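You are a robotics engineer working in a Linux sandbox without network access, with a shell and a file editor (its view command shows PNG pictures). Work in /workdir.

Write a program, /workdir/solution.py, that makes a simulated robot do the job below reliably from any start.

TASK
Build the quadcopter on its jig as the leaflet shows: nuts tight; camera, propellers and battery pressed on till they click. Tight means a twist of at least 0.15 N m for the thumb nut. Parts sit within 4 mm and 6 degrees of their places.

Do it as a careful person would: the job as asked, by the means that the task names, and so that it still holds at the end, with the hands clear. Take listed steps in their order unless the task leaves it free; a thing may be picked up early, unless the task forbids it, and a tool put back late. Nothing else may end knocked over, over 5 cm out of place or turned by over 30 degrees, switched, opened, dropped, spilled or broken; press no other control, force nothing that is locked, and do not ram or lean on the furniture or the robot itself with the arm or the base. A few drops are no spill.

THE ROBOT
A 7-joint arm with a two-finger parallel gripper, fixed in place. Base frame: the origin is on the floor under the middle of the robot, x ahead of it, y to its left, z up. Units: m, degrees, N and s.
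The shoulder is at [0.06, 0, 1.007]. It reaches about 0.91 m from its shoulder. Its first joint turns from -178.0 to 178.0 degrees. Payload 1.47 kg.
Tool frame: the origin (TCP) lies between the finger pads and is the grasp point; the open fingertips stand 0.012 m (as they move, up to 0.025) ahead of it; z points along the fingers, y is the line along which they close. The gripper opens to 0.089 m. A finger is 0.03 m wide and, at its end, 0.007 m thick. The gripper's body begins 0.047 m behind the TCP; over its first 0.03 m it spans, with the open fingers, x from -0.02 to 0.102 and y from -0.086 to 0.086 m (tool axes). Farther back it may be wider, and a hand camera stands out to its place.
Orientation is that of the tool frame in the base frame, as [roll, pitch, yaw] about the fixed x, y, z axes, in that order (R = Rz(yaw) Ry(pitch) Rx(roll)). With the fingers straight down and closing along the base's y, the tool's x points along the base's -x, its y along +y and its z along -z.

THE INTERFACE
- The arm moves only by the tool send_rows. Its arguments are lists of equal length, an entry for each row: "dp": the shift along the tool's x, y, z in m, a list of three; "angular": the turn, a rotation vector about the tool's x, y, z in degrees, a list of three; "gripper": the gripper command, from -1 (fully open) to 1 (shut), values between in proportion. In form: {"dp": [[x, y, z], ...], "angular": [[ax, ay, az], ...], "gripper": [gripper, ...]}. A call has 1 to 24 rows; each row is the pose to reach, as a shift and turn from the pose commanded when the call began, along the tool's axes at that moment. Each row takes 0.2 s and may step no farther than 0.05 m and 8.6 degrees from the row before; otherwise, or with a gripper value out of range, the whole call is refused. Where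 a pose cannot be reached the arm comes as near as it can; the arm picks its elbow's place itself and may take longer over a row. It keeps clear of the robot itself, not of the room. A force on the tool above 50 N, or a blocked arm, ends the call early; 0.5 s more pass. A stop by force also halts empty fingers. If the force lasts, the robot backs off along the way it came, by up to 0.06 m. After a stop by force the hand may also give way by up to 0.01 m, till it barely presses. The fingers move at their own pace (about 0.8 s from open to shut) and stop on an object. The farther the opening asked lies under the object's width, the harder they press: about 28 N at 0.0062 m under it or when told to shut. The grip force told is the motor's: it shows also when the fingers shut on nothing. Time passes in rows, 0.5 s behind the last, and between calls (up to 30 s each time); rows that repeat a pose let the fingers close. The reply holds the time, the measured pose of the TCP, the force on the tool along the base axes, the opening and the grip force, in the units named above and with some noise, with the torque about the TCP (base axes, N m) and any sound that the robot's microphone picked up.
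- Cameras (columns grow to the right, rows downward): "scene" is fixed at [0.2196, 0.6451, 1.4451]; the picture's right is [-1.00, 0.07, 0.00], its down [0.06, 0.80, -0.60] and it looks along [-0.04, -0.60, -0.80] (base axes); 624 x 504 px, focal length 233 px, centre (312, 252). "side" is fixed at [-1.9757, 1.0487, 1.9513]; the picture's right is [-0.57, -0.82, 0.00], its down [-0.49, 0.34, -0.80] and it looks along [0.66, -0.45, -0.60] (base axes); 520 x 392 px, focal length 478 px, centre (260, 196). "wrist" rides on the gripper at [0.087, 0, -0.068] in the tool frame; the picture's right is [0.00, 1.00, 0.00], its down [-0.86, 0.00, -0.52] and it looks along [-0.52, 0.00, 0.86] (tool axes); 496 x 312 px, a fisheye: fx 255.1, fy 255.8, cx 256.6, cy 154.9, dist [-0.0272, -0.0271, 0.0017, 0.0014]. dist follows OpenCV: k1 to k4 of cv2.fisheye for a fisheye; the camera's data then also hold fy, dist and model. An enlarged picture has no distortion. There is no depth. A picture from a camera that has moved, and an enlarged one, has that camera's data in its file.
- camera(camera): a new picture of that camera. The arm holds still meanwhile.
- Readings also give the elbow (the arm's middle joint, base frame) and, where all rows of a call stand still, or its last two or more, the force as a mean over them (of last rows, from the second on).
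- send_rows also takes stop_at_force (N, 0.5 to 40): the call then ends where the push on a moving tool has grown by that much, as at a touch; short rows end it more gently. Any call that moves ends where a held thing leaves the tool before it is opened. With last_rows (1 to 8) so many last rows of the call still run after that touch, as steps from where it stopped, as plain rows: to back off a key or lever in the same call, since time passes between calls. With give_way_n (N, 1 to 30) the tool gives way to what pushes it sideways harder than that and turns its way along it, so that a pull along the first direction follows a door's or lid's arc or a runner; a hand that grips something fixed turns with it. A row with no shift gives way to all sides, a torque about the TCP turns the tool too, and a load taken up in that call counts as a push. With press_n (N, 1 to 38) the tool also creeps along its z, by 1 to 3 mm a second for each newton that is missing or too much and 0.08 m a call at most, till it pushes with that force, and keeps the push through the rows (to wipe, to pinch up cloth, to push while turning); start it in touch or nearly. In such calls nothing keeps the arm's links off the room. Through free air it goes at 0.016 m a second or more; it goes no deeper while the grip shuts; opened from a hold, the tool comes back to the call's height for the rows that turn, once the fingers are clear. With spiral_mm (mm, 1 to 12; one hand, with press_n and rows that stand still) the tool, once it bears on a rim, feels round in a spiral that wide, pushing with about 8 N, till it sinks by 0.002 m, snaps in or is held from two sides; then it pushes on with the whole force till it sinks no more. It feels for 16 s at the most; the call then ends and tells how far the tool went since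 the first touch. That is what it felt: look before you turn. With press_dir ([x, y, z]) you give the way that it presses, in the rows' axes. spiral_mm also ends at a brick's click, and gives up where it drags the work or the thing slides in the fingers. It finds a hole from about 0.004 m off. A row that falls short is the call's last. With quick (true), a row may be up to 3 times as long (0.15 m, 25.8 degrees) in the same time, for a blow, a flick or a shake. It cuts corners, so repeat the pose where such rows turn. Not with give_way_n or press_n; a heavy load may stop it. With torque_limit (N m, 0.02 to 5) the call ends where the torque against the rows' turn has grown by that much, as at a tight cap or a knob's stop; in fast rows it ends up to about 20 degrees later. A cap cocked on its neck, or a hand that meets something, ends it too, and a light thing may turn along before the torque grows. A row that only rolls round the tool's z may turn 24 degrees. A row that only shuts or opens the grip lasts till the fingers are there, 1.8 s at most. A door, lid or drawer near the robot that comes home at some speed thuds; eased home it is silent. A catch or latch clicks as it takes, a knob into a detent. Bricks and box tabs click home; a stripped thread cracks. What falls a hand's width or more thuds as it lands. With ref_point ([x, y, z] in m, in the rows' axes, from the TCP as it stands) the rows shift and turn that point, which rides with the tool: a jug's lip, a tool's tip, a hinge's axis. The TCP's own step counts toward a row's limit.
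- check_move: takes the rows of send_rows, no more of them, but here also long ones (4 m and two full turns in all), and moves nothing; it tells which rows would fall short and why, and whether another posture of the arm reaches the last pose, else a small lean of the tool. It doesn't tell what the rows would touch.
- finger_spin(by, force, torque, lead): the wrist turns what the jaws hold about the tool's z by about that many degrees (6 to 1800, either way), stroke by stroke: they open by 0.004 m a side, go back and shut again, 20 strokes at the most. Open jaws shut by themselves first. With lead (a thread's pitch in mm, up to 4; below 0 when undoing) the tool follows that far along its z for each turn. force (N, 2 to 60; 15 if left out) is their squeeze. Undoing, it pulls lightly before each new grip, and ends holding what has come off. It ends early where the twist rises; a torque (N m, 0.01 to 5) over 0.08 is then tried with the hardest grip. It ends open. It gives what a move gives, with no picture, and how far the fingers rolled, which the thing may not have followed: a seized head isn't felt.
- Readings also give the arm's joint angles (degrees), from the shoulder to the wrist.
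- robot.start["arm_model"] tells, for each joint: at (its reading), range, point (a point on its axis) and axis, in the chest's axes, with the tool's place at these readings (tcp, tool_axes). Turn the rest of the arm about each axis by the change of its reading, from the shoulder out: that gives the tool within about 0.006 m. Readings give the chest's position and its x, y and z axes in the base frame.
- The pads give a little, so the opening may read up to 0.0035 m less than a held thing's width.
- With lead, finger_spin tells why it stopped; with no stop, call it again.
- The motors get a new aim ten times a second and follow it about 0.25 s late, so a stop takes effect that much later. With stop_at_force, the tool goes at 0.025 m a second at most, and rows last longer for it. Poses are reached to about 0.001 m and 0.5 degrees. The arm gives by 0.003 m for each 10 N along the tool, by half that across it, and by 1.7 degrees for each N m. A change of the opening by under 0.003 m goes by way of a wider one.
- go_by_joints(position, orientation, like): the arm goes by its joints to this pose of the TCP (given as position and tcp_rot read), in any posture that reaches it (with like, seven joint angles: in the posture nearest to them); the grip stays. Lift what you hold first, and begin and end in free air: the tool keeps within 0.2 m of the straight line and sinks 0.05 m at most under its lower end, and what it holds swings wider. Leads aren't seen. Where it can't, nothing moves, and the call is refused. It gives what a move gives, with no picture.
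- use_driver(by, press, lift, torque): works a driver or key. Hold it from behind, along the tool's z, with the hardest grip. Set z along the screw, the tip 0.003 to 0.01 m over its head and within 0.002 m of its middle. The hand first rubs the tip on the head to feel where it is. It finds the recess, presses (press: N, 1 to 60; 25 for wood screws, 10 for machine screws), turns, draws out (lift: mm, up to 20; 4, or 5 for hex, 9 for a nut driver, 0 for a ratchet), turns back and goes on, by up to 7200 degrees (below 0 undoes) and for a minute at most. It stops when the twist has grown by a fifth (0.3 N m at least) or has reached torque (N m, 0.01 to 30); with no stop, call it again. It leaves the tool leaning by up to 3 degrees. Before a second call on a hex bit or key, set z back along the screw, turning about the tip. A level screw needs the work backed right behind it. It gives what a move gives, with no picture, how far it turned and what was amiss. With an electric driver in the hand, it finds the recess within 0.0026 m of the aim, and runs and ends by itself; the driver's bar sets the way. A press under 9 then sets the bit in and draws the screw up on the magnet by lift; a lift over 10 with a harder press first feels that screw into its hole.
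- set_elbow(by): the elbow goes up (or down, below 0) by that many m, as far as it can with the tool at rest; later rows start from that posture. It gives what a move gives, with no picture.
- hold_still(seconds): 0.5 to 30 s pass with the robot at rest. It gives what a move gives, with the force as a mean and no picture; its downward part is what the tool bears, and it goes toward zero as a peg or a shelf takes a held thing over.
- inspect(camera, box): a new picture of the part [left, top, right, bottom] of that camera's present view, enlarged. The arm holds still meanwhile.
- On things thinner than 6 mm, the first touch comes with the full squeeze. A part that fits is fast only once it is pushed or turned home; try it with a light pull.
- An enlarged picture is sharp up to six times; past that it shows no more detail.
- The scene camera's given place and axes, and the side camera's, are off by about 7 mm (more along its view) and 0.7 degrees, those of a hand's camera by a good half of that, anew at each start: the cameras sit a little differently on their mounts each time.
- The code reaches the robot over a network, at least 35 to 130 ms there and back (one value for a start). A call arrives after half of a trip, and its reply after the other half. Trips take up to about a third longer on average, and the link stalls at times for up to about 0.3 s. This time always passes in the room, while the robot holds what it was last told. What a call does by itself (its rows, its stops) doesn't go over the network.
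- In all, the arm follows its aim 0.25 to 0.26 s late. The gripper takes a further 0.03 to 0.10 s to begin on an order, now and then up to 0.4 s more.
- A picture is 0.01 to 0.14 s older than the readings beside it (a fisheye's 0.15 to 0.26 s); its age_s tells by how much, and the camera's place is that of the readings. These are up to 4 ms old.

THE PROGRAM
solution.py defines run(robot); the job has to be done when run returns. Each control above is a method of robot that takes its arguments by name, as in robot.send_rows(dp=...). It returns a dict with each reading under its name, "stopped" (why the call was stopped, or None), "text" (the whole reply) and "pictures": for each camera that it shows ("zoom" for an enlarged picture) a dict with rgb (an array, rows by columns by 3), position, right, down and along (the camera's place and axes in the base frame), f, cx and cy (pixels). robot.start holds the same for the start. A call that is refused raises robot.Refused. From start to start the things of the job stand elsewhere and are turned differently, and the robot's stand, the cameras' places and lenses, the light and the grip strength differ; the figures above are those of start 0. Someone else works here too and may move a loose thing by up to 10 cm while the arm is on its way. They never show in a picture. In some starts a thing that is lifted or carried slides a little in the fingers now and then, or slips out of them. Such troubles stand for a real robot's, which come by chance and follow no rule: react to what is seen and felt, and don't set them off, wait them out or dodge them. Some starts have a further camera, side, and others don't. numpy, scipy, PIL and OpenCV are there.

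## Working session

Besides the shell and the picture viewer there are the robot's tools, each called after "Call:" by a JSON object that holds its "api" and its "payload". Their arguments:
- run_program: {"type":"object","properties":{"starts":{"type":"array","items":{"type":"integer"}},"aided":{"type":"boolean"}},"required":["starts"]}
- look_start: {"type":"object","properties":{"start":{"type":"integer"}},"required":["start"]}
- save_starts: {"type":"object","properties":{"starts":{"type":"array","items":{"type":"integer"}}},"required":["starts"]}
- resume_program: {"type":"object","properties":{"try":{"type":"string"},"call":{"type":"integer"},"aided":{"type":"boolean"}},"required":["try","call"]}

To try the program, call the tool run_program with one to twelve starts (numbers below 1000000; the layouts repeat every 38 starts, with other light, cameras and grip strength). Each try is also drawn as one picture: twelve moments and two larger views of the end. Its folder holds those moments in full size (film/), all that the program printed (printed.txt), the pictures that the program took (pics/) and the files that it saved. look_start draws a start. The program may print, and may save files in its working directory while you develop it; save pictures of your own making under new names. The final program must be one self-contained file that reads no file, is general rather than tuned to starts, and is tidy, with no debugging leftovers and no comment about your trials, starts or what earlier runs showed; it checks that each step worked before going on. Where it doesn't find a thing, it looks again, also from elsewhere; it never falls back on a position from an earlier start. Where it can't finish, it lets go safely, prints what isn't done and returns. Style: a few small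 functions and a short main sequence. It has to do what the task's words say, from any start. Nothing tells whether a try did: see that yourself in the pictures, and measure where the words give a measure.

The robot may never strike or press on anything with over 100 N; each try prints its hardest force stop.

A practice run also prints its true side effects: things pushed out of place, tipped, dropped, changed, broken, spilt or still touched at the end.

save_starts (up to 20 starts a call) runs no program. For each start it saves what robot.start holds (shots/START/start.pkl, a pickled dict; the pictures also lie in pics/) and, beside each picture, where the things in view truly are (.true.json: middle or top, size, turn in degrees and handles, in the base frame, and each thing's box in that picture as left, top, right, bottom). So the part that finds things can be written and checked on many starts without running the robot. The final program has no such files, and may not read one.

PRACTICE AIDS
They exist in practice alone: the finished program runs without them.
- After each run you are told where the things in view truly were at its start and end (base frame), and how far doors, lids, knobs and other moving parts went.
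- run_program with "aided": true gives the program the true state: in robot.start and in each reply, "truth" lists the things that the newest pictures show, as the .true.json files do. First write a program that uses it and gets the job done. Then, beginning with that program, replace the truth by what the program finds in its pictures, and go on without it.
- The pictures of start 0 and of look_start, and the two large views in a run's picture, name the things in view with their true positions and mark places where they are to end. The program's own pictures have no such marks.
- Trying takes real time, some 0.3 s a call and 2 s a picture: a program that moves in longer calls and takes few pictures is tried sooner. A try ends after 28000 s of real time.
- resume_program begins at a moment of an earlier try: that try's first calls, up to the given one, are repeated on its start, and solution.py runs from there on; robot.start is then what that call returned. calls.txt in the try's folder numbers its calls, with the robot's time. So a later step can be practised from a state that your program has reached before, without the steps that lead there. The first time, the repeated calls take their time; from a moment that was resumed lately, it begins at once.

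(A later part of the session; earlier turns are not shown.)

```bash
cd /workdir; ls; wc -l src/*.py tmp/dev.py; cat src/a_geom.py src/b_parts.py src/c_arm.py
```

```text
build.py
pics
runs
shots
solution.py
src
start0
tmp
   207 src/a_geom.py
   168 src/b_parts.py
   276 src/c_arm.py
   256 src/d_vision.py
   287 src/e_bench.py
   149 src/f_grips.py
   357 src/g_hands.py
   130 src/h_job.py
   104 tmp/dev.py
  1934 total
import functools
import itertools
import math
import re
from collections import namedtuple

import cv2
import numpy as np
import scipy.linalg
from scipy.spatial import ConvexHull, cKDTree
from scipy.spatial.transform import Rotation

UP = np.array([0.0, 0.0, 1.0])
FLIP = np.diag([1.0, -1, -1, 1])
COLOURS = ["any", "table", "tan", "black", "grey", "white", "steel", "navy",
           "red", "orange", "gold", "brass", "yellow", "green", "teal", "blue", "purple"]


# ---------------------------------------------------------------- poses (4 x 4, mm and degrees)

def unit(v):
    return v / np.maximum(np.linalg.norm(v, axis=-1, keepdims=True), 1e-9)


def wrap(angle):
    return (angle + 180) % 360 - 180


def pose(shift=(0, 0, 0), turn=(0, 0, 0)):
    """A pose, or a stack of them, from a shift and a rotation vector."""
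    shift, turn = np.broadcast_arrays(np.asarray(shift, float), np.asarray(turn, float))
    T = np.tile(np.eye(4), shift.shape[:-1] + (1, 1))
    T[..., :3, :3] = Rotation.from_rotvec(np.radians(turn)).as_matrix()
    T[..., :3, 3] = shift
    return T


def at(x=0.0, y=0.0, z=0.0, yaw=0.0):
    return pose((x, y, z), (0, 0, yaw))


def from_axes(x, y, z, origin):
    return np.vstack([np.column_stack([x, y, z, origin]), [0, 0, 0, 1]])


def inv(T):
    return np.linalg.inv(T)


def carry(T, points):
    points = np.asarray(points)
    origin = T[..., None, :3, 3] if points.ndim > 1 else T[..., :3, 3]
    return points @ np.swapaxes(T[..., :3, :3], -1, -2) + origin


def turn_of(T):
    return Rotation.from_matrix(T[..., :3, :3]).as_rotvec(degrees=True)


def shifted(T, shift):
    T = T.copy()
    T[..., :3, 3] += shift
    return T


def distance(A, B):
    return np.linalg.norm((A - B)[..., :3, 3], axis=-1)


def angle_between(A, B):
    return np.linalg.norm(turn_of(inv(A) @ B), axis=-1)


def camera_pose(picture):
    axes = Rotation.from_matrix(np.column_stack([picture[k] for k in ("right", "down", "along")])).as_matrix()
    return from_axes(*axes.T, np.array(picture["position"]) * 1000)


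def bearing(v):
    return np.degrees(np.arctan2(v[..., 1], v[..., 0]))


def tilt_of(T):
    return np.degrees(np.arccos(np.clip(T[..., 2, 2], -1, 1)))


# ---------------------------------------------------------------- shapes made of convex solids

class Solid:
    """The convex hull of some corners, in one colour."""

    def __init__(self, colour, corners):
        self.colour = colour
        _, first = np.unique(np.round(corners, 6), axis=0, return_index=True)
        self.corners = np.asarray(corners, float)[np.sort(first)]
        hull = ConvexHull(self.corners)
        self.planes = np.unique(np.round(hull.equations, 6), axis=0)
        self.middle = (self.corners.min(0) + self.corners.max(0)) / 2
        self.radius = np.linalg.norm(self.corners - self.middle, axis=1).max()
        edges = {}
        for face, others, plane in zip(hull.simplices, hull.neighbors, hull.equations):
            for k, other in enumerate(others):
                if plane[:3] @ hull.equations[other, :3] < 0.9999:
                    edges[tuple(sorted(np.delete(face, k)))] = plane[:3], hull.equations[other, :3]
        self.edges = np.array([[*self.corners[list(e)], *edges[e]] for e in sorted(edges)])

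    def moved(self, T):
        return Solid(self.colour, carry(T, self.corners))


def block(colour, x, y, length, width, z0, z1, r=0.0, bevel=0.0, under=0.0):
    """An upright block with corners rounded by r, and bevels at its top and under it."""
    count = 32 if r > 8 else 24 if r > 2.6 else 12
    a = (np.arange(count) + 0.5) * 2 * math.pi / count
    way = np.column_stack([np.cos(a), np.sin(a)]) / math.cos(0.75 * math.pi / count)
    corners = []
    for z, inset in ((z0, under), (z0 + under, 0), (z1 - bevel, 0), (z1, bevel)):
        arc = max(r - inset, 0)
        ring = np.sign(way) * (np.array([length, width]) / 2 - inset - arc) + arc * way
        corners += [(x + u, y + v, z) for u, v in ring]
    return Solid(colour, corners)


def disc(colour, x, y, diameter, z0, z1, bevel=0.0, under=0.0):
    return block(colour, x, y, diameter, diameter, z0, z1, diameter / 2, bevel, under)


def hole(x, y, diameter, z):
    return disc("any", x, y, diameter, z, z + 0.02)


def patch(colour, outline, z):
    return Solid(colour, [(x, y, z + dz) for x, y in outline for dz in (0, 0.03)])


def first_hit(solids, origin, rays):
    """How far along each unit ray the first solid lies, and which one it is (-1 for none)."""
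    depth, index = np.full(len(rays), np.inf), np.full(len(rays), -1)
    for k, solid in enumerate(solids):
        to = solid.middle - origin
        near = np.flatnonzero((rays @ to) ** 2 > to @ to - solid.radius ** 2)
        if len(near):
            slope = rays[near] @ solid.planes[:, :3].T
            t = -(solid.planes @ [*origin, 1]) / np.where(slope == 0, 1e-12, slope)
            enter = np.where(slope < 0, t, 0).max(1)
            hit = (enter < np.where(slope < 0, np.inf, t).min(1)) & (enter < depth[near])
            depth[near[hit]], index[near[hit]] = enter[hit], k
    return depth, index


class Shape:
    """Solids in one frame, with points spread along their edges."""
    WAYS = unit(np.array([w for w in itertools.product(range(-2, 3), repeat=3) if max(map(abs, w)) == 2], float))

    def __init__(self, solids):
        self.solids = solids
        self.colours = np.array([COLOURS.index(s.colour) for s in solids] + [0])
        self.corners = np.vstack([s.corners for s in solids])
        self.low, self.high = self.corners.min(0), self.corners.max(0)
        self.middle = (self.low + self.high) / 2
        self.radius = np.linalg.norm(self.corners - self.middle, axis=1).max()
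        edges = np.vstack([s.edges for s in solids])
        length = np.linalg.norm(edges[:, 1] - edges[:, 0], axis=1)
        reach = np.cumsum(length)
        marks = np.arange(0.3, reach[-1], math.sqrt(self.radius) / 5)
        k = np.searchsorted(reach, marks)
        self.along = unit(edges[k, 1] - edges[k, 0])
        self.points = edges[k, 1] - self.along * (reach[k] - marks)[:, None]
        self.normals = edges[k, 2:]
        _, few = np.unique(np.round(self.points / 3), axis=0, return_index=True)
        self.skin = self.points[few]
        self.pairs = np.zeros((len(self.WAYS), 2, 96, 3), np.float32)
        self.pair_colours = np.zeros((len(self.WAYS), 96), int)

    def outline(self, eye):
        """The edge points seen from the eye: index, outward direction, and the colours inside and outside."""
        to = self.points - eye
        facing = np.einsum("nij,nj->ni", self.normals, to) < 0
        sharp = np.sum(self.normals[:, 0] * self.normals[:, 1], 1) < 0.8
        k = np.flatnonzero((facing[:, 0] != facing[:, 1]) | (facing[:, 0] & sharp))
        out = unit(np.cross(self.along[k], to[k]))
        out *= np.sign(np.sum(out * self.normals[k].sum(1), 1))[:, None]
        depth, hit = first_hit(self.solids, eye, unit(np.vstack([to[k] - 0.15 * out, to[k] + 0.15 * out])))
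        inside, outside = self.colours[hit].reshape(2, -1)
        seen = depth[len(k):] > np.linalg.norm(to[k], axis=1) - 0.6
        seen &= (np.abs(np.sum(self.along[k] * unit(to[k]), 1)) < 0.97) & (inside + outside > 0)
        seen &= (inside != outside) | (inside != COLOURS.index("black"))
        flip = inside == 0
        out[flip] *= -1
        return k[seen], out[seen], np.where(flip, outside, inside)[seen], np.where(flip, 0, outside)[seen]

    def pairs_from(self, eyes):
        """For each eye, pairs of points on both sides of the colour borders, and the colour on the inner side."""
        ways = np.argmax((eyes - self.middle) @ self.WAYS.T, 1)
        for way in set(ways[self.pair_colours[ways, 0] == 0]):
            eye = self.middle + (200 + 3 * self.radius) * self.WAYS[way]
            k, out, inside, outside = self.outline(eye)
            pick = np.flatnonzero(inside != outside)
            pick = pick[np.arange(96) * 37 % 96 * len(pick) // 96]
            points, out, inside = self.points[k[pick]], out[pick], inside[pick]
            span = (0.12 + np.arange(96) * 0.618 % 1 * 0.4) * math.sqrt(self.radius)
            for side, sign in enumerate((-1, 1)):
                _, hit = first_hit(self.solids, eye, unit(points + sign * span[:, None] * out - eye))
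                fitting = (self.colours[hit] == inside) == (sign < 0)
                self.pairs[way, side] = points + sign * np.where(fitting, span, 0.6)[:, None] * out
            self.pair_colours[way] = inside
        return ways


# ---------------------------------------------------------------- the kit (x to the front, z up from a part's underside)

SIGNS = (-1, 1)
CORNERS = list(itertools.product(SIGNS, SIGNS))
ALL_ROUND = range(0, 360, 15)
ACROSS, ALONG = (0, 180), (90, 270)

# Two opposite faces: their middle, the headings they run along, their distance, length and height,
# how much they are liked for a grip, and how far past them the fingertips may reach.
Faces = namedtuple("Faces", "middle headings width length height merit past", defaults=[0, 4])


class Kind:
    """A sort of thing: its shape, the colour it is found by, where it may be held, how many turns leave it the same,
    how else it may lie, how unsteadily, the colour of its base, from what lean it rights itself, and which other
    poses look much the same."""

    def __init__(self, name, solids, key, faces=(), turns=1, rests=(), loose=1.0, ground=None, rights=20, alike=()):
        self.name, self.shape, self.key, self.faces = name, Shape(solids), key, faces
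        self.loose, self.ground, self.rights, self.alike = loose, ground, rights, [np.eye(4), *alike]
        self.rests = [np.eye(4)] * max(2 * len(rests), 1) + [pose(turn=turn) for turn in rests]
        self.twins = pose(turn=np.outer(np.arange(turns) * 360 / turns, UP))

    def unrest(self, poses):
        """A small penalty for leaning away from the ways in which the thing lies by itself."""
        ups = np.array([R[2, :3] for R in self.rests])
        if len(self.twins) > 2:
            off = np.abs(np.arccos(np.clip(poses[:, 2, 2:3], -1, 1)) - np.arccos(ups[:, 2]))
        else:
            off = np.arccos(np.clip(poses[:, 2, :3] @ ups.T, -1, 1))
        return (0.07 * off + 0.3 * np.maximum(off - 0.45, 0) + 0.02 * (1 - ups[:, 2])).min(1)

    def apart(self, A, B):
        """How far the points of the thing lie apart in two poses, on average."""
        points = self.shape.skin[::5]
        return np.linalg.norm(carry(A @ self.twins, points) - carry(B, points), axis=2).mean(1).min()


class Thing:
    def __init__(self, kind, T, loose=True):
        self.kind, self.shape, self.T, self.loose = kind, kind.shape, T, loose
        self.parked, self.tries = False, 0

    @property
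    def middle(self):
        return carry(self.T, self.shape.middle)

    @property
    def skin(self):
        return carry(self.T, self.shape.skin)


def wall(colour, x, y, yaw, length, thickness, z0, z1, lead):
    """A guide wall whose inner face stands at x, y and has a lead-in at its top."""
    section = (0, z0), (thickness, z0), (thickness, z1), (lead, z1), (0, z1 - 1.3 * lead)
    return Solid(colour, carry(at(x, y, 0, yaw), [(u, s * length / 2, z) for s in SIGNS for u, z in section]))


def board(name, colour, extras):
    solids = [block(colour, 0, 0, 41, 41, 3.2, 4.8, r=3), *extras,
              *[block("any", 0, 18 * s, 16, 5, 4.8, 8) for s in SIGNS],
              *[disc("brass", 15.25 * a, 15.25 * b, 7.5, 0, 8) for a, b in CORNERS],
              *[hole(15.25 * a, 15.25 * b, 4.5, 8) for a, b in CORNERS]]
    return Kind(name, solids, colour, [Faces((0, 0, 4.5), ACROSS, 41, 34, 3)], loose=0.5,
                alike=[at(yaw=yaw) for yaw in (90, 180, 270)])


def motor_arm(colour):
    solids = [block("black", -50.2, 0, 80.5, 14, 0, 6, r=2), disc("black", 0, 0, 27.6, 0, 6),
              disc("steel", 0, 0, 22, 6, 9.4), disc(colour, 0, 0, 24, 9.4, 20.1, bevel=0.8),
              disc("steel", 0, 0, 4, 22, 30, bevel=0.8), block("white", -47.5, 0, 5, 8, 6, 8.5),
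              hole(-84.5, 0, 4.3, 6), hole(-66.5, 0, 4.3, 6)]
    faces = [Faces((x, 0, 3), ACROSS, 14, 40, 6, (-60 - x) / 100) for x in (-33, -46, -60)]
    faces += [Faces((0, 0, 14.5), ALL_ROUND, 24, 2, 10, -0.3)]
    return Kind(f"{colour} motor arm", solids, colour, faces, rests=[(95, 0, 0), (-95, 0, 0)], rights=34)


def propeller(colour, pitch):
    outline = (5, 2.5), (10, 4.8), (16, 6.6), (23, 7.5), (30, 7.1), (37, 6.3), (43, 5), (48, 2)
    blade = carry(pose((0, 0, 4.4), (pitch, 0, 0)), [(x, a * y, b / 2) for x, y in outline for a, b in CORNERS])
    solids = [disc(colour, 0, 0, 13.9, 0, 8.6), hole(0, 0, 5.4, 8.6),
              Solid(colour, blade), Solid(colour, blade * [-1, -1, 1])]
    faces = [Faces((0, 0, 4.3), ACROSS, 14, 2, 8.6, past=-1.8), *[Faces((24 * s, 0, 2.4), ACROSS, 14, 2, 2, -1.2) for s in SIGNS]]
    return Kind(f"{colour} propeller", solids, colour, faces, turns=2)


JIG = Kind("jig", [
    block("grey", 6, 0, 195, 195, -8, 0, bevel=0.5), block("blue", 11, 0, 122, 40, 0, 9.5),
    patch("yellow", [(88, 15.6), (88, -15.6), (101.8, 0)], 0),
    wall("blue", 80.4, 0, 0, 24, 4, 0, 14.7, 1.5), wall("blue", -58.4, 0, 180, 24, 4, 0, 14.7, 1.5),
    *[wall("blue", 8 + 58 * a, 29.4 * b, 90 * b, 10, 4, 0, 14.7, 1.5) for a, b in CORNERS],
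    *[disc("blue", 66 * a, 76 * b, 22, 0, 12.5, bevel=0.4) for a, b in CORNERS]], "blue", loose=0, ground="grey")
CARDS = [
    Kind("arm card", [
        block("tan", 0, 0, 270, 255, 0, 6),
        *[disc("black", x, 65 * s, 3.3, 6, 14) for x in (-100, -35) for s in SIGNS],
        *[block("black", x, 65 * s + y, 10, width, 6, 15.5) for x in (40, 105) for s in SIGNS
          for y, width in ((-22, 6), (38, 20))]], "tan", loose=0),
    Kind("plate card", [
        block("tan", 0, 0, 309, 247, 0, 6),
        *[disc("black", 125, y, 4, 6, 15) for y in (-95, -45, 15, 75)],
        *[block("black", x, y, 8, width, 6, 15.3) for x in (-107, -43) for y, width in ((-89.5, 40), (-3.5, 28), (77, 26))],
        *[block("tan", 52, y, 22, 22, 6, 12) for y in (-92, -20)]], "tan", loose=0)]

BOTTOM = Kind("bottom plate", [
    block("black", 11, 0, 138, 58, 0, 3, r=7.5),
    *[disc("steel", x * a, y * b, 3, 3, 8.6, bevel=0.6) for x, y in ((12, 11), (23.55, 24.8)) for a, b in CORNERS],
    *[disc("steel", 44 * s, 0, 5, 3, 49, bevel=1) for s in SIGNS],
    *[wall("orange", 68, 9.9 * s, 90 * s, 18, 2.7, 3, 10.8, 1) for s in SIGNS],
    *[wall("orange", 68 + 10.2 * s, 0, 90 - 90 * s, 18, 1.7, 3, 7.8, 0.8) for s in SIGNS]], "orange",
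    [*[Faces((x, 0, 1.5), ACROSS, 58, 40, 3, -abs(x - 11) / 100) for x in (11, -8, 32)],
     Faces((44, 0, 31), ALL_ROUND, 5, 2, 34, -0.5), Faces((-44, 0, 31), ALL_ROUND, 5, 2, 34, -0.8)])
< truncated lines 342-378 >
...s have to hold it.
Step = namedtuple("Step", "kind seat host guided drop snug fix near", defaults=[0, 2.2, None, (0, 99)])
ON_JIG = at(z=9.5)
MOTORS = [(colour, at(66.3 * a, 75.8 * b, 3, math.degrees(math.atan2(13.8 * b, 11.55 * a))))
          for colour, a, b in (("yellow", -1, -1), ("red", -1, 1), ("red", 1, -1), ("yellow", 1, 1))]
STEPS = [Step(BOTTOM, at(), None, 5.2),
         *[Step(ARMS[colour], seat, 0, 5.6, near=(-60, 20)) for colour, seat in MOTORS],
         Step(CLAMP, at(z=9), 0, 40, 4, 9),
         Step(SPEED_BOARD, at(z=12), 5, 19, 3, 6),
         Step(FLIGHT_BOARD, at(z=20), 5, 11, 3, 5),
         Step(CAMERA, at(68, 0, 3), 0, 7.8, 0, 3.5, "click", (0, 7)),
         *[Step(SLEEVE, at(44 * s, 0, 12), 0, 37, 12, 16) for s in SIGNS],
         Step(TOP, at(z=36), 0, 13, 3, 5),
         *[Step(NUT, at(44 * s, 0, 38.5), 0, 10.5, 0, 8, "screw", (0, 1.5)) for s in SIGNS],
         *[Step(PROPELLERS[colour], seat @ at(z=22), 1 + k, 8, 0, 4, "click", (0, 7)) for k, (colour, seat) in enumerate(MOTORS)],
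         Step(BATTERY, at(z=39), 11, 6, 0, 3, "click", (0, 7))]
SEARCH_ORDER = [SPEED_BOARD, FLIGHT_BOARD, BOTTOM, TOP, BATTERY, SLEEVE, *PROPELLERS.values(), *ARMS.values(), NUT,
                CLAMP, CAMERA]


# ---------------------------------------------------------------- the arm and the room it has

SHOULDER = np.array([60.0, 0.0, 1007.0])
HAND_CAMERA = from_axes((0, 1, 0), (-0.856, 0, -0.517), (-0.517, 0, 0.856), (86.7, 0, -68.4))
FULL_OPEN = 89.0


class Trouble(Exception):
    """A step did not work out."""


def tip_reach(opening):
    """How far the fingertips stand ahead of the TCP; they swing on 55 mm links."""
    return np.sqrt(55 ** 2 - (opening / 2 - 9) ** 2) - 30


def finger_boxes(opening):
    """The fingers and their links as (x0, x1, y0, y1, z0, z1) in the tool frame."""
    y, z = opening / 2, tip_reach(opening)
    one = [(-16, 16, y, y + 7, z - 15, z), (-16, 16, y, y + 13, z - 43, z - 15),
           (-20, 20, y, y + 19, z - 55, z - 43), (-20, 20, y, y + 38, -77, z - 55)]
    return one + [(x0, x1, -y1, -y0, z0, z1) for x0, x1, y0, y1, z0, z1 in one]


BODY_BOXES = [(-22, 22, -60, 60, -77, -47), (-38, 38, -60, 60, -135, -77), (70, 103, -18, 18, -105, -55),
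              (-70, -38, -22, 22, -135, -85), (-50, 50, -50, 50, -185, -135), (-75, 75, -75, 75, -300, -185)]


def box_points(boxes, step):
    """Points on the leading faces and the long edges of boxes."""
    points = []
    for x0, x1, y0, y1, z0, z1 in boxes:
        def span(a, b, gap):
            return np.linspace(a, b, int((b - a) / gap) + 2)
        points += itertools.product(span(x0, x1, step), span(y0, y1, step), [z1])
        points += itertools.product((x0, x1), (y0, y1), span(z0, z1, 2 * step))
    return np.array(points)


@functools.lru_cache(64)
def finger_points(opening):
    boxes = finger_boxes(opening)
    return np.vstack([box_points(boxes[::4], 3.6), box_points(boxes[1::4] + boxes[2::4] + boxes[3::4], 8)])


BODY_POINTS = np.vstack([box_points(BODY_BOXES[:4], 14), box_points(BODY_BOXES[4:], 80)])


def finger_solids(opening):
    return [Solid("hand", list(itertools.product(b[:2], b[2:4], b[4:]))) for b in finger_boxes(opening)]


def posture(T):
    """For tool poses, with the elbow up: whether they can be reached, the arm's stretch and its last joint."""
    z = T[..., :3, 2]
    flange = T[..., :3, 3] - 246.8 * z - SHOULDER
    forearm = out = unit(flange * [1, 1, 0])
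    for _ in range(4):
        ahead = unit(forearm - z * np.sum(forearm * z, -1, keepdims=True))
        wrist = flange - 76 * ahead
        stretch = np.linalg.norm(wrist, axis=-1)
        bend = np.arccos(np.clip((351.2 ** 2 + stretch ** 2 - 297.7 ** 2) / (702.4 * stretch), -1, 1))
        rise = (np.arcsin(wrist[..., 2] / stretch) - bend - 0.2225)[..., None]
        forearm = unit(wrist * [1, 1, 0]) * np.cos(rise) + UP * np.sin(rise)
    roll = np.degrees(np.arctan2(-np.sum(ahead * T[..., :3, 1], -1), np.sum(ahead * T[..., :3, 0], -1)))
    fine = (stretch < 640) & (stretch > 150) & (np.sum(forearm * z, -1) < 0.975) & (np.sum(ahead * out, -1) > 0.2)
    return fine, stretch, roll


def pointing_down(heading, lean=(0, 0, 0)):
    """The tool turned so that its camera stands out toward heading, then leaned by a rotation vector."""
    return pose(turn=lean) @ pose(turn=np.multiply.outer(heading, UP)) @ FLIP


def heading_and_lean(T):
    axis = np.cross(-UP, T[:3, 2])
    lean = unit(axis) * math.degrees(math.atan2(np.linalg.norm(axis), -T[2, 2]))
    return bearing((pose(turn=-lean) @ T)[:3, 0]), lean


def between(A, B, step=45.0, extra_turn=0, turn_step=7.5):
    """Poses from A (left out) to B, near enough to each other to be rows."""
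    (h0, lean0), (h1, lean1) = heading_and_lean(A), heading_and_lean(B)
    turn = wrap(h1 - h0) + extra_turn
    count = max(np.linalg.norm(B[:3, 3] - A[:3, 3]) / step, math.hypot(turn, np.linalg.norm(lean1 - lean0)) / turn_step)
    t = np.linspace(0, 1, int(count) + 2)[1:]
    poses = pointing_down(h0 + turn * t, lean0 + np.outer(t, lean1 - lean0))
    return list(shifted(poses, A[:3, 3] + np.outer(t, B[:3, 3] - A[:3, 3])))


class Relief:
    """The height of whatever stands in the room, on a millimetre grid that starts at the frame's origin."""

    def __init__(self, frame, heights):
        self.frame, self.heights, self.into = frame, heights, inv(frame)

    def cells(self, local):
        index = (local[..., :2] + 0.5).astype(np.int32)
        return tuple(np.clip(index[..., k], 0, self.heights.shape[k] - 1) for k in (0, 1))

    def with_things(self, things):
        heights = self.heights.copy()
        for thing in things:
            for area, top in solid_tops(thing.shape, (self.into @ thing.T).tobytes(), heights.shape):
                np.maximum(heights[area], top, out=heights[area])
        return Relief(self.frame, heights)

    def widened(self, by):
        return Relief(self.frame, cv2.dilate(self.heights, cv2.getStructuringElement(cv2.MORPH_ELLIPSE, (2 * by + 1,) * 2)))

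    def under(self, points):
        return self.heights[self.cells(carry(self.into, points))] + self.frame[2, 3]

    def gap(self, poses, points):
        """The least height of the points over the relief, for each pose."""
        placed = carry((self.into @ poses).astype(np.float32), points.astype(np.float32))
        return (placed[..., 2] - self.heights[self.cells(placed)]).min(-1)


class Room:
    """A relief with a narrow and a wide margin, and the middle of the bench top."""

    def __init__(self, relief, middle):
        self.near, self.wide, self.middle = relief.widened(1), relief.widened(10), middle


@functools.lru_cache(96)
def solid_tops(shape, placement, size):
    """The grid area and the top surface of each of a shape's solids."""
    T, tops = np.frombuffer(placement).reshape(4, 4), []
    for solid in shape.solids:
        corners, planes = carry(T, solid.corners), solid.planes @ inv(T)
        low, high = (np.clip(c[:2], 0, size).astype(int) for c in (corners.min(0), corners.max(0) + 2))
        x, y = np.ogrid[low[0]:high[0], low[1]:high[1]]
        top, bottom = corners[:, 2].max(), corners[:, 2].min()
        for a, b, c, d in planes:
            level = (0.3 * math.hypot(a, b) - d - a * x - b * y) / (c if abs(c) > 1e-6 else 1e-6)
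            top, bottom = (np.minimum(top, level), bottom) if c > -1e-6 else (top, np.maximum(bottom, level))
        tops.append((np.s_[low[0]:high[0], low[1]:high[1]], np.where(top >= bottom, top, -999).astype(np.float32)))
    return tops


class Arm:
    """The robot's controls in millimetres and base-frame poses."""

    def __init__(self, robot):
        self.robot, self.lens = robot, robot.start["pictures"]["wrist"]
        self.grip, self.clicked = -1.0, False
        self.note(robot.start)
        self.mount = inv(self.T) @ camera_pose(self.lens)

    @property
    def down(self):
        """The way down, in the tool's axes."""
        return (-self.aim[2, :3]).tolist()

    def note(self, reply, aim=None):
        """Take in a reply. Readings scatter about the commanded pose, so that is followed by a running average."""
        self.reply = reply
        self.T = pose(np.array(reply["position"]) * 1000,
                      Rotation.from_euler("xyz", reply["tcp_rot"], degrees=True).as_rotvec(degrees=True))
        self.opening, self.force = reply["opening"] * 1000, np.array(reply["ft_force"])
        self.wrist, self.twist = reply["joint angles"][6], reply["moment"][2]
        for sound in re.findall("snap|click|pop", " ".join(re.findall("heard: (.*)", reply["text"]))):
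            self.clicked = sound != "pop"
        if aim is None or reply["stopped"] or distance(aim, self.T) > 2.5 or angle_between(aim, self.T) > 1.5:
            self.aim, self.doubt = self.T, 1.0
        elif aim is not self.aim:
            doubt = self.doubt + 0.08 + (distance(aim, self.aim) / 150) ** 2
            self.doubt, off = doubt / (1 + doubt), inv(aim) @ self.T
            self.aim = aim @ pose(self.doubt * off[:3, 3], min(self.doubt, 0.5) * turn_of(off))
        return reply["stopped"]

    def rows(self, poses, **options):
        """Send up to 24 poses as rows, and tell why the call stopped early, if it did."""
        steps = inv(self.aim) @ np.array(poses)
        reply = self.robot.send_rows(dp=(steps[:, :3, 3] / 1000).round(6).tolist(), angular=turn_of(steps).round(4).tolist(),
                                     gripper=[self.grip] * len(steps), **options)
        return self.note(reply, None if "press_n" in options or "give_way_n" in options else poses[-1])

    def hold(self, count=2, **options):
        return self.rows([self.aim] * count, **options)

    def roll(self, by, step, **options):
        """Turn about the fingers' axis, clockwise as seen along them."""
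        angles = np.linspace(0, by, int(abs(by) / step) + 2)[1:]
        reply = self.robot.send_rows(dp=[[0, 0, 0]] * len(angles), angular=np.outer(angles, UP).round(3).tolist(),
                                     gripper=[self.grip] * len(angles), **options)
        return self.note(reply, None if options else self.aim @ at(yaw=by))

    def follow(self, poses, rest=0, **options):
        poses = list(poses) + [poses[-1]] * rest
        while poses:
            poses = between(self.aim, poses[0], 48)[:-1] + poses
            stopped = self.rows(poses[:22], **options)
            miss = distance(self.T, poses[:22][-1])
            poses = poses[22:]
            if stopped or miss > 15:
                return stopped or "out of reach"
        return None

    def line(self, T, step=45.0, rest=0, **options):
        return self.follow(between(self.aim, T, step), rest, **options)

    def creep(self, T, stages=3, **options):
        """Go to a near pose in several calls, each of which takes out some of what the arm is off by."""
        for left in range(stages, 0, -1):
            stopped = self.line(shifted(T, (self.aim - T)[:3, 3] * (left - 1) / left), step=4, **options)
            if stopped:
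                return stopped
        return None

    def aim_fingers(self, opening):
        self.grip = float(np.clip(1 - 2 * opening / FULL_OPEN, -1, 1))

    def fingers(self, opening):
        self.aim_fingers(opening)
        self.hold()

    def route(self, goal, room, load=np.zeros((0, 3))):
        """The lowest free way to the goal, drawing back toward the middle of the bench if need be; None without one."""
        opening = max(self.opening, FULL_OPEN * (1 - self.grip) / 2)
        points = np.vstack([BODY_POINTS, finger_points(round(opening))[::2], load[::2]])

        def raised(T, inward, height):
            T = shifted(T, (room.middle - T[:3, 3]) * [inward, inward, 0])
            return shifted(T, UP * max(0, room.middle[2] + height - carry(T, points)[:, 2].min()))

        for first, last in sorted(itertools.product((0, 0.15, 0.3, 0.6, 1), repeat=2), key=sum):
            for extra, height in itertools.product((0, -360, 360), (40, 55, 70, 90, 115)):
                A, B = raised(self.T, first, height), raised(goal, last, height)
                legs = (self.T, A, 0), (A, B, extra), (B, goal, 0)
                poses = np.array([T for a, b, turn in legs for T in between(a, b, 45, turn)])
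                fine, stretch, rolls = posture(poses)
                rolls = np.unwrap(rolls, period=360)
                rolls += 360 * round((self.wrist - rolls[0]) / 360)
                if (np.abs(rolls).max() < max(186, abs(rolls[0]) + 3) and stretch.max() < 645
                        and (fine | (stretch > 600))[2:].all()
                        and room.wide.gap(np.array(between(A, B, 12, extra, 3)), points).min() > 8
                        and all(room.near.gap(np.array(between(a, b, 6)), points).min() > -1
                                for (a, b, _), inward in zip(legs[::2], (first, last)) if inward)):
                    return list(poses)
        return None

    def travel(self, goal, room, load=np.zeros((0, 3))):
        way = self.route(goal, room, load)
        stopped = self.follow(way, rest=2) if way else "there is no free way"
        if stopped:
            raise Trouble(f"the arm did not get to its goal: {stopped}")
        elbow, wrist = np.array(self.reply["elbow"]) * 1000 - SHOULDER, carry(self.T, (0, 0, -247)) - SHOULDER
        if abs(np.cross(unit(wrist * [1, 1, 0]), elbow)[2]) > 110 and abs(posture(self.T)[2]) < 165:
            self.note(self.robot.set_elbow(by=0.3))
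            self.line(goal, rest=2)

    def unfold(self, goal):
        """Go to a goal high over the bench, and take the posture with the elbow up there."""
        self.line(shifted(self.T, goal[:3, 3] - self.T[:3, 3]))
        like = [bearing(goal[:3, 3] - SHOULDER), -15, 0, 115, 0, 75, posture(goal)[2]]
        self.note(self.robot.go_by_joints(position=(goal[:3, 3] / 1000).tolist(), like=np.array(like).tolist(),
                                          orientation=Rotation.from_matrix(goal[:3, :3]).as_euler("xyz", degrees=True).tolist()))
        self.line(goal, rest=2)

    def picture(self, points):
        """An enlarged picture from the hand camera that takes in these points, as far as it sees them."""
        seen = carry(inv(self.T @ self.mount), points)
        seen = seen[:, :2] / np.maximum(seen[:, 2:], 10)
        middle, half = (seen.min(0) + seen.max(0)) / 2, np.ptp(seen, axis=0).max() / 2
        lens = self.lens
        matrix = np.array([[lens["f"], 0, lens["cx"]], [0, lens["fy"], lens["cy"]], [0, 0, 1]])
        corners = middle + half * np.array([[[-1, -1], [-1, 1], [1, -1], [1, 1.0]]])
        u, v = cv2.fisheye.distortPoints(corners, matrix, np.array(lens["dist"]))[0].T
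        rows, columns = lens["rgb"].shape[:2]
        box = np.clip([u[:2].max(), v[::2].max(), u[2:].min() + 1, v[1::2].min() + 1], 0, [columns, rows] * 2)
        return self.robot.inspect(camera="wrist", box=[int(b) for b in box])["pictures"]["zoom"]
```

```bash
cd /workdir; cat src/g_hands.py
```

```text
# ---------------------------------------------------------------- looking

def viewpoints(point, far, centred):
    """Tool poses from which the hand camera sees the point from this far, and its lines of sight."""
    offsets = [(0, -3)] if centred else itertools.product((-17, 0, 17), (-14, -3))
    heading, pitch, right, down = np.array([(h, p, *o) for o in offsets for h in ALL_ROUND for p in range(-20, 46, 8)], float).T
    tools = pointing_down(heading) @ pose(turn=np.outer(pitch, (0, 1, 0)))
    rays = unit(np.column_stack([np.tan(np.radians(right)), np.tan(np.radians(down)), np.ones(len(right))]))
    cameras = tools @ HAND_CAMERA
    rays = np.einsum("nij,nj->ni", cameras[:, :3, :3], rays)
    return shifted(tools, point - rays * far - cameras[:, :3, 3]), rays


def angle_to(rays, way):
    return np.degrees(np.arccos(np.clip(rays @ way, -1, 1)))


class Eyes:
    """The hand camera, and the scene that it has found."""

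    def __init__(self, arm):
        self.arm, self.scene, self.gains = arm, None, None

    def snap(self, point, half, holding=False):
        """A view of what lies within half of the point, from where the hand is."""
        camera = self.arm.T @ self.arm.mount
        picture = self.arm.picture(point + half * np.array([[a, b, 0] for a, b in CORNERS]) @ camera[:3, :3].T)
        view = View(picture, camera, white_balance(picture) if self.gains is None else self.gains)
        view.in_front = [(finger_solids(self.arm.opening), self.arm.T)]
        if not holding:
            view.hidden |= view.mask(*view.in_front[0])
        return view

    def look(self, point, half, far, slant=0, beside=None, roll=None, centred=False):
        """Go where the point is seen at this slant, or from beside another view, and take a view."""
        room = self.scene.room()
        tools, rays = viewpoints(point, far, centred)
        fine, stretch, rolls = posture(tools)
        cost = (np.abs(rolls - (posture(self.arm.T)[2] if roll is None else roll)) / 6 + np.abs(angle_to(rays, -UP) - slant)
                + np.linalg.norm((tools - self.arm.T)[:, :3, 3], axis=1) / 45 + np.maximum(stretch - 600, 0) / 10)
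        if beside:
            cost += 2 * np.abs(angle_to(rays, unit(point - beside.eye)) - 35)
        usable = np.flatnonzero(fine & (np.abs(rolls) < 165))
        usable = usable[room.wide.gap(tools[usable], np.vstack([BODY_POINTS, finger_points(FULL_OPEN)])) > 12]
        self.arm.aim_fingers(FULL_OPEN)
        for k in usable[np.argsort(cost[usable])][:8]:
            if self.arm.route(tools[k], room):
                self.arm.travel(tools[k], room)
                return self.snap(point, half)
        return None

    def two_looks(self, point, half):
        far = max(185, 1.9 * half)
        first = self.look(point, half, far, 10) or self.look(point, half, 1.5 * far, 20)
        return list(filter(None, [first, first and self.look(point, half, far, 30, beside=first)]))

    def overview(self):
        """Find the jig from the fixed camera, go over it, and return its pose and a wide view of the bench."""
        for attempt in range(6):
            picture = self.arm.robot.camera(camera="scene")["pictures"]["scene"]
            jig, score = find_jig(View(picture, camera_pose(picture), white_balance(picture)))
            if score < 0.5:
                jig, score = find_jig(self.snap(carry(self.arm.T @ HAND_CAMERA, (0, 0, 400)), 600))
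            if score > 0.5:
                tools, rays = viewpoints(jig[:3, 3], 480, True)
                fine, _, rolls = posture(tools)
                self.arm.unfold(tools[np.argmin(angle_to(rays, -UP) + np.abs(rolls) / 6 + 999 * ~fine)])
                wide = self.snap(jig[:3, 3], 700)
                jig, score = find_jig(wide)
                if score > 0.5:
                    self.gains = wide.gains
                    return jig, wide
            inward = (SHOULDER - self.arm.T[:3, 3]) * [0.15, 0.15, 0] * (attempt < 2)
            self.arm.line(shifted(self.arm.T, inward))
            self.arm.line(shifted(pointing_down(bearing(self.arm.T[:3, 3]) + 50 * attempt - 130), self.arm.T[:3, 3]), rest=2)
        raise Trouble("the jig was not found")

    def calibrate(self, wide):
        """Fit the jig and the camera's place on the hand to views from all round, and return them."""
        jig = self.scene.jig
        views = [self.look(jig.middle, 115, far, slant, roll=roll, centred=True) for roll, slant, far in
                 ((0, 5, 300), (-70, 42, 200), (-140, 12, 190), (-140, 48, 250), (-60, 5, 180), (0, 48, 210),
                  (60, 5, 180), (140, 48, 250), (140, 12, 190), (70, 42, 200))]
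        views = list(filter(None, views))
        before = views[0].T.copy()
        jig.T, _ = refine(JIG.shape, jig.T, views, LEVEL, reaches=(30, 22, 16))
        jig.T, found = refine(JIG.shape, jig.T, views, LEVEL, reaches=(16, 12, 10, 7, 5, 4, 3, 3, 2, 2, 2), mount=5)
        if found < 0.3:
            raise Trouble("the jig could not be measured")
        correction = inv(before) @ views[0].T
        self.arm.mount, wide.T[:] = self.arm.mount @ correction, wide.T @ correction
        return views

    def tiles(self, scatter=0):
        """Views that cover the bench around the jig."""
        spots = [carry(self.scene.jig.T, RANDOM.normal((x, y * way, 0), (scatter, scatter, 0)))
                 for x, way in ((140, 1), (-30, -1), (-215, 1)) for y in range(-360, 361, 180)]
        return list(filter(None, [self.look(spot, 160, 330, centred=True) for spot in spots
                                  if self.scene.clear.under(spot) < self.scene.table + 50]))

    def survey(self):
        """Find the jig, the cards, the surroundings and the loose parts."""
        jig, wide = self.overview()
        self.scene = Scene(jig, [wide])
        views, jig = self.calibrate(wide)[:1], self.scene.jig.T
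        wides = [wide, *filter(None, [self.look(carry(jig, (60, 230 * side, 0)), 480, 430, centred=True) for side in SIGNS])]
        self.scene = Scene(jig, wides)
        views += self.tiles()
        self.scene = Scene(jig, wides + views)
        self.scene.update(views)
        self.scene.chart(wides + views)
        self.scene.forget_clutter()
        return True

    def study(self, thing):
        """Measure the thing and its neighbours from close by; the views, or None if it is not there."""
        for _ in range(3):
            middle = thing.middle
            views = self.two_looks(middle, thing.shape.radius + 42)
            self.scene.update(views, afresh=thing)
            if thing not in self.scene.things:
                return None
            if np.linalg.norm(thing.middle - middle) < 25:
                return views
        return None

    def find(self, kind, thing=None):
        """A loose part of this kind, freshly measured, and the views of it; looks round for it if need be."""
        for attempt in range(5):
            if thing not in self.scene.things:
                thing = min(self.scene.loose(kind), key=self.scene.burden, default=None)
            if thing:
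                views = self.study(thing)
                if views:
                    return thing, views
                self.scene.update(self.two_looks(thing.middle, 150 + 10 * attempt))
            else:
                self.scene.update(self.tiles(35))
        raise Trouble(f"no {kind.name} was found")

    def trace(self, thing):
        """Look for a dropped part along the way from the hand back to where it was picked up."""
        here = self.arm.T[:3, 3]
        for x, y, _ in np.linspace(here, thing.middle, int(np.linalg.norm(here - thing.middle) / 140) + 2):
            if self.scene.missing(thing.kind):
                self.scene.update(self.two_looks(np.array([x, y, self.scene.table + 10]), 125))


# ---------------------------------------------------------------- handling

STROKE = 150
TIGHT = 0.24


def squared(faces):
    """The frame of two faces, in the tool's, once the pads have pressed them flat against themselves."""
    axis = np.cross(faces[:3, 1] * np.sign(faces[1, 1]), (0, 1, 0))
    return pose(faces[:3, 3], unit(axis) * math.degrees(math.asin(np.linalg.norm(axis)))) @ shifted(faces, -faces[:3, 3])


class Hands:
    """Picks parts up and puts them down, by eye and by touch."""

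    def __init__(self, arm, eyes):
        self.arm, self.eyes = arm, eyes
        self.thing = self.grip = self.held = self.width = self.dropped = None

    @property
    def scene(self):
        return self.eyes.scene

    @property
    def part(self):
        """The pose of the part that is held."""
        return self.arm.T @ self.held

    def height_over(self, goal):
        """How high the spot where the part is held stands over its place at the goal."""
        return (carry(self.part, self.grip.frame[:3, 3]) - carry(goal, self.grip.frame[:3, 3]))[2]

    def feel_to(self, tool, force=4.0):
        """Go slowly to the tool pose or to a touch, and tell how much of the way is left."""
        self.arm.line(tool, step=1.6, stop_at_force=force)
        return (inv(self.arm.T) @ tool)[2, 3] / max(-tool[2, 2], 0.5)

    def pick(self, thing, grip, views):
        arm, scene = self.arm, self.scene
        arm.aim_fingers(grip.faces.width + 2 * PLAY)
        arm.travel(thing.T @ grip.G @ at(z=-32), scene.room())
        if not scene.confirm(thing, views, self.eyes.snap(thing.middle, thing.shape.radius + 15)):
            raise Trouble(f"the {thing.kind.name} has moved")
        tool = thing.T @ grip.G
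        arm.creep(tool @ at(z=-14), 2, stop_at_force=5)
        if self.feel_to(tool) > 2.5:
            arm.line(arm.T @ at(z=-30))
            raise Trouble(f"the fingers met something at the {thing.kind.name}")
        arm.fingers(0)
        if not -4.5 < arm.opening - grip.faces.width < 2.5:
            self.let_go(grip.faces.width)
            raise Trouble(f"the {thing.kind.name} was not caught")
        faces = inv(grip.G) @ grip.frame
        faces = shifted(faces, (inv(arm.T) @ thing.T @ grip.frame - faces)[:3, 3] * [1, 0, 1])
        self.thing, self.grip, self.width = thing, grip, arm.opening
        self.held = (squared(faces) if grip.faces.height > 7 else faces) @ inv(grip.frame)
        scene.things.remove(thing)
        arm.line(shifted(arm.T, 12 * UP), step=4)

    def let_go(self, width=0):
        self.arm.fingers(max(width, self.arm.opening) + 2 * PLAY)
        self.arm.line(self.arm.T @ at(z=-14), step=5)
        self.arm.line(shifted(self.arm.T, 18 * UP), rest=1)
        self.thing = None

    def check_hold(self):
        if self.thing and self.arm.opening < max(self.width - max(2.5, 0.2 * self.width), 1):
            self.dropped, self.thing = self.thing, None
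            raise Trouble(f"the {self.dropped.kind.name} slipped out of the fingers")

    def measure_held(self):
        """Measure how the part sits between the fingers, and tell how far it has slid there."""
        shape, expected = self.thing.shape, self.part
        view = self.eyes.snap(carry(expected, shape.middle), shape.radius + 14, holding=True)
        pads = carry(expected, self.grip.frame[:3, 3])
        sight = unit(pads - view.eye)
        fit = functools.partial(refine, shape, views=[view], pivot=from_axes(
            np.cross(self.arm.T[:3, 1], sight), self.arm.T[:3, 1], sight, pads))
        T, found = fit(expected, spread=(0.5, 0.3, 0.2, 1, 1.5, 0.7), reaches=(7, 5, 3, 2))
        slid, best = max((fit(shifted(expected, -down * UP), spread=(5, 0.6, 2, 6, 8, 4), reaches=(24, 16, 10, 7, 5, 3, 2))
                          for down in (0, 7)), key=lambda f: f[1])
        self.fits = (T, found), (slid, best)
        seen = np.linalg.norm(view.project(shape.skin, slid) - view.project(shape.skin, T), axis=1).mean()
        if best > found + 0.08 and seen / view.f * np.linalg.norm(pads - view.eye) > 0.6:
            T = slid
        self.held = inv(self.arm.T) @ T
        return np.linalg.norm(carry(T, self.grip.frame[:3, 3]) - pads)

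    def bring(self, goal, above):
        """Carry the part to stand still this far over its goal, and tell how far it slid on the way."""
        load = carry(self.held, self.thing.shape.skin)
        try:
            self.arm.travel(shifted(goal, above * UP) @ inv(self.held), self.scene.room(), load)
        finally:
            self.check_hold()
        return self.measure_held()

    def place_for_held(self):
        """The best parking place that the part can be taken to as it is held."""
        self.thing.T, room = self.part, self.scene.room()
        for ways in ways_to_lie(self.thing):
            goals, costs = parking_places(self.thing, self.scene, ways, 150)
            tools = goals @ inv(self.held)
            gaps = hand_gap(room, tools, round(self.width))
            costs = costs + ease(tools) + np.where(gaps > -5, np.maximum(-gaps, 0) / 3, np.inf)
            if np.isfinite(costs).any():
                return goals[np.argmin(costs)]
        raise Trouble(f"there is no place to put the {self.thing.kind.name} down")

    def set_down(self, goal=None):
        """Put the part down on a free place, or on another if it meets something there."""
        thing = self.thing
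        for attempt in range(3):
            goal = self.place_for_held() if attempt or goal is None else goal
            if self.bring(goal, 14) > 2.5:
                goal = self.place_for_held()
                self.bring(goal, 14)
            tool = goal @ inv(self.held)
            self.feel_to(shifted(tool, -3 * UP), 2.5)
            if self.height_over(goal) < 3.5 - min(hand_gap(self.scene.room(), tool, round(self.width)), 0):
                break
            self.scene.avoid(carry(goal, thing.shape.skin))
        thing.T, thing.parked = goal, True
        self.let_go()
        self.scene.things.append(thing)

    def insert(self, goal, step):
        """Lower the part into its seat; it stays in the fingers."""
        arm, name = self.arm, step.kind.name
        slid = self.bring(goal, step.guided + 7)
        for attempt in range(3):
            if slid > (1.5 if step.kind.shape.radius < 20 else 5):
                raise Trouble(f"the {name} slid in the fingers")
            tool = goal @ inv(self.held)
            arm.line(shifted(tool, (step.guided + 7) * UP), rest=1)
            arm.creep(shifted(tool, (step.guided + 2) * UP))
            for _ in range(3):
                self.feel_to(shifted(tool, (self.grip.drop or -1.5) * UP), 7)
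                if self.height_over(goal) <= max(step.snug, self.grip.drop + 2):
                    break
                arm.hold(press_n=8, spiral_mm=2 + attempt, press_dir=arm.down)
                self.check_hold()
                found = (self.part @ self.grip.frame - goal @ self.grip.frame)[:3, 3]
                if found[2] > step.guided - 2 or np.linalg.norm(found[:2]) > 3.2:
                    break
                tool = shifted(goal @ inv(self.held), found * [1, 1, 0])
                arm.line(shifted(tool, found[2] * UP))
            self.check_hold()
            if self.height_over(goal) <= max(step.snug, self.grip.drop + 2) and distance(tool, shifted(arm.T, -self.height_over(goal) * UP)) < 3:
                return
            arm.line(shifted(arm.T, (step.guided + 7 - self.height_over(goal)) * UP), step=4, rest=2)
            slid = self.measure_held()
        raise Trouble(f"the {name} does not go into its seat")

    def click(self):
        """Press the part home till it clicks."""
        for force in 9, 14, 20:
            if not self.arm.clicked:
                self.feel_to(shifted(self.arm.T, -(4 + force / 3) * UP), force)
        if not self.arm.clicked:
            raise Trouble(f"the {self.thing.kind.name} does not click")

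    def wound_back(self, goal):
        """The goal of a round part, turned so that the wrist has a whole stroke ahead of it there."""
        goals = goal @ pose(turn=np.outer(range(0, 360, 10), UP))
        return goals[np.argmin(np.abs(posture(goals @ inv(self.held))[2] + STROKE))]

    def regrip(self, goal, wrist, squeeze):
        """Let go of the nut, turn the wrist to this angle, and take the nut again, just over the height where it ends."""
        arm, spot = self.arm, [*goal[:2, 3], (goal @ inv(self.held))[2, 3] + 1]
        arm.fingers(self.width + 2 * PLAY + 2)
        arm.roll(wrist - arm.wrist, 23)
        arm.line(shifted(pointing_down(bearing(arm.T[:3, 0])), spot), step=3, rest=1)
        arm.fingers(self.grip.faces.width - squeeze)

    def tighten(self):
        """Turn on in small steps, and tell whether the nut has got tight."""
        for _ in range(25):
            self.arm.roll(3, 3.1)
            print_dev('twist', self.arm.twist, self.arm.wrist)
            if self.arm.twist > TIGHT:
                self.arm.hold()
                print_dev('twist again', self.arm.twist, self.arm.wrist)
                if self.arm.twist > TIGHT - 0.02:
                    return True
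        return False

    def screw(self, goal):
        """Run the nut down its post, stroke by stroke, and tighten it; if that fails, take it off again."""
        arm = self.arm
        for stroke in range(14):
            if stroke:
                self.regrip(goal, -STROKE, 3.5)
            arm.line(shifted(arm.aim, -1.2 * UP), rest=1)
            z = arm.T[2, 3]
            stopped = arm.roll(STROKE - arm.wrist, 23, torque_limit=0.1)
            print_dev('height %.1f sank %.2f' % (self.height_over(goal), z - arm.T[2, 3]), (arm.T - goal)[:2, 3], arm.wrist)
            if stopped:
                self.regrip(goal, min(arm.wrist, 60), 20)
                if self.tighten():
                    if stroke > 3:
                        return
                    break
        for _ in range(stroke + 1):
            self.regrip(goal, STROKE, 20)
            arm.roll(-STROKE - arm.wrist, 23)
        raise Trouble("the nut does not get tight")
```

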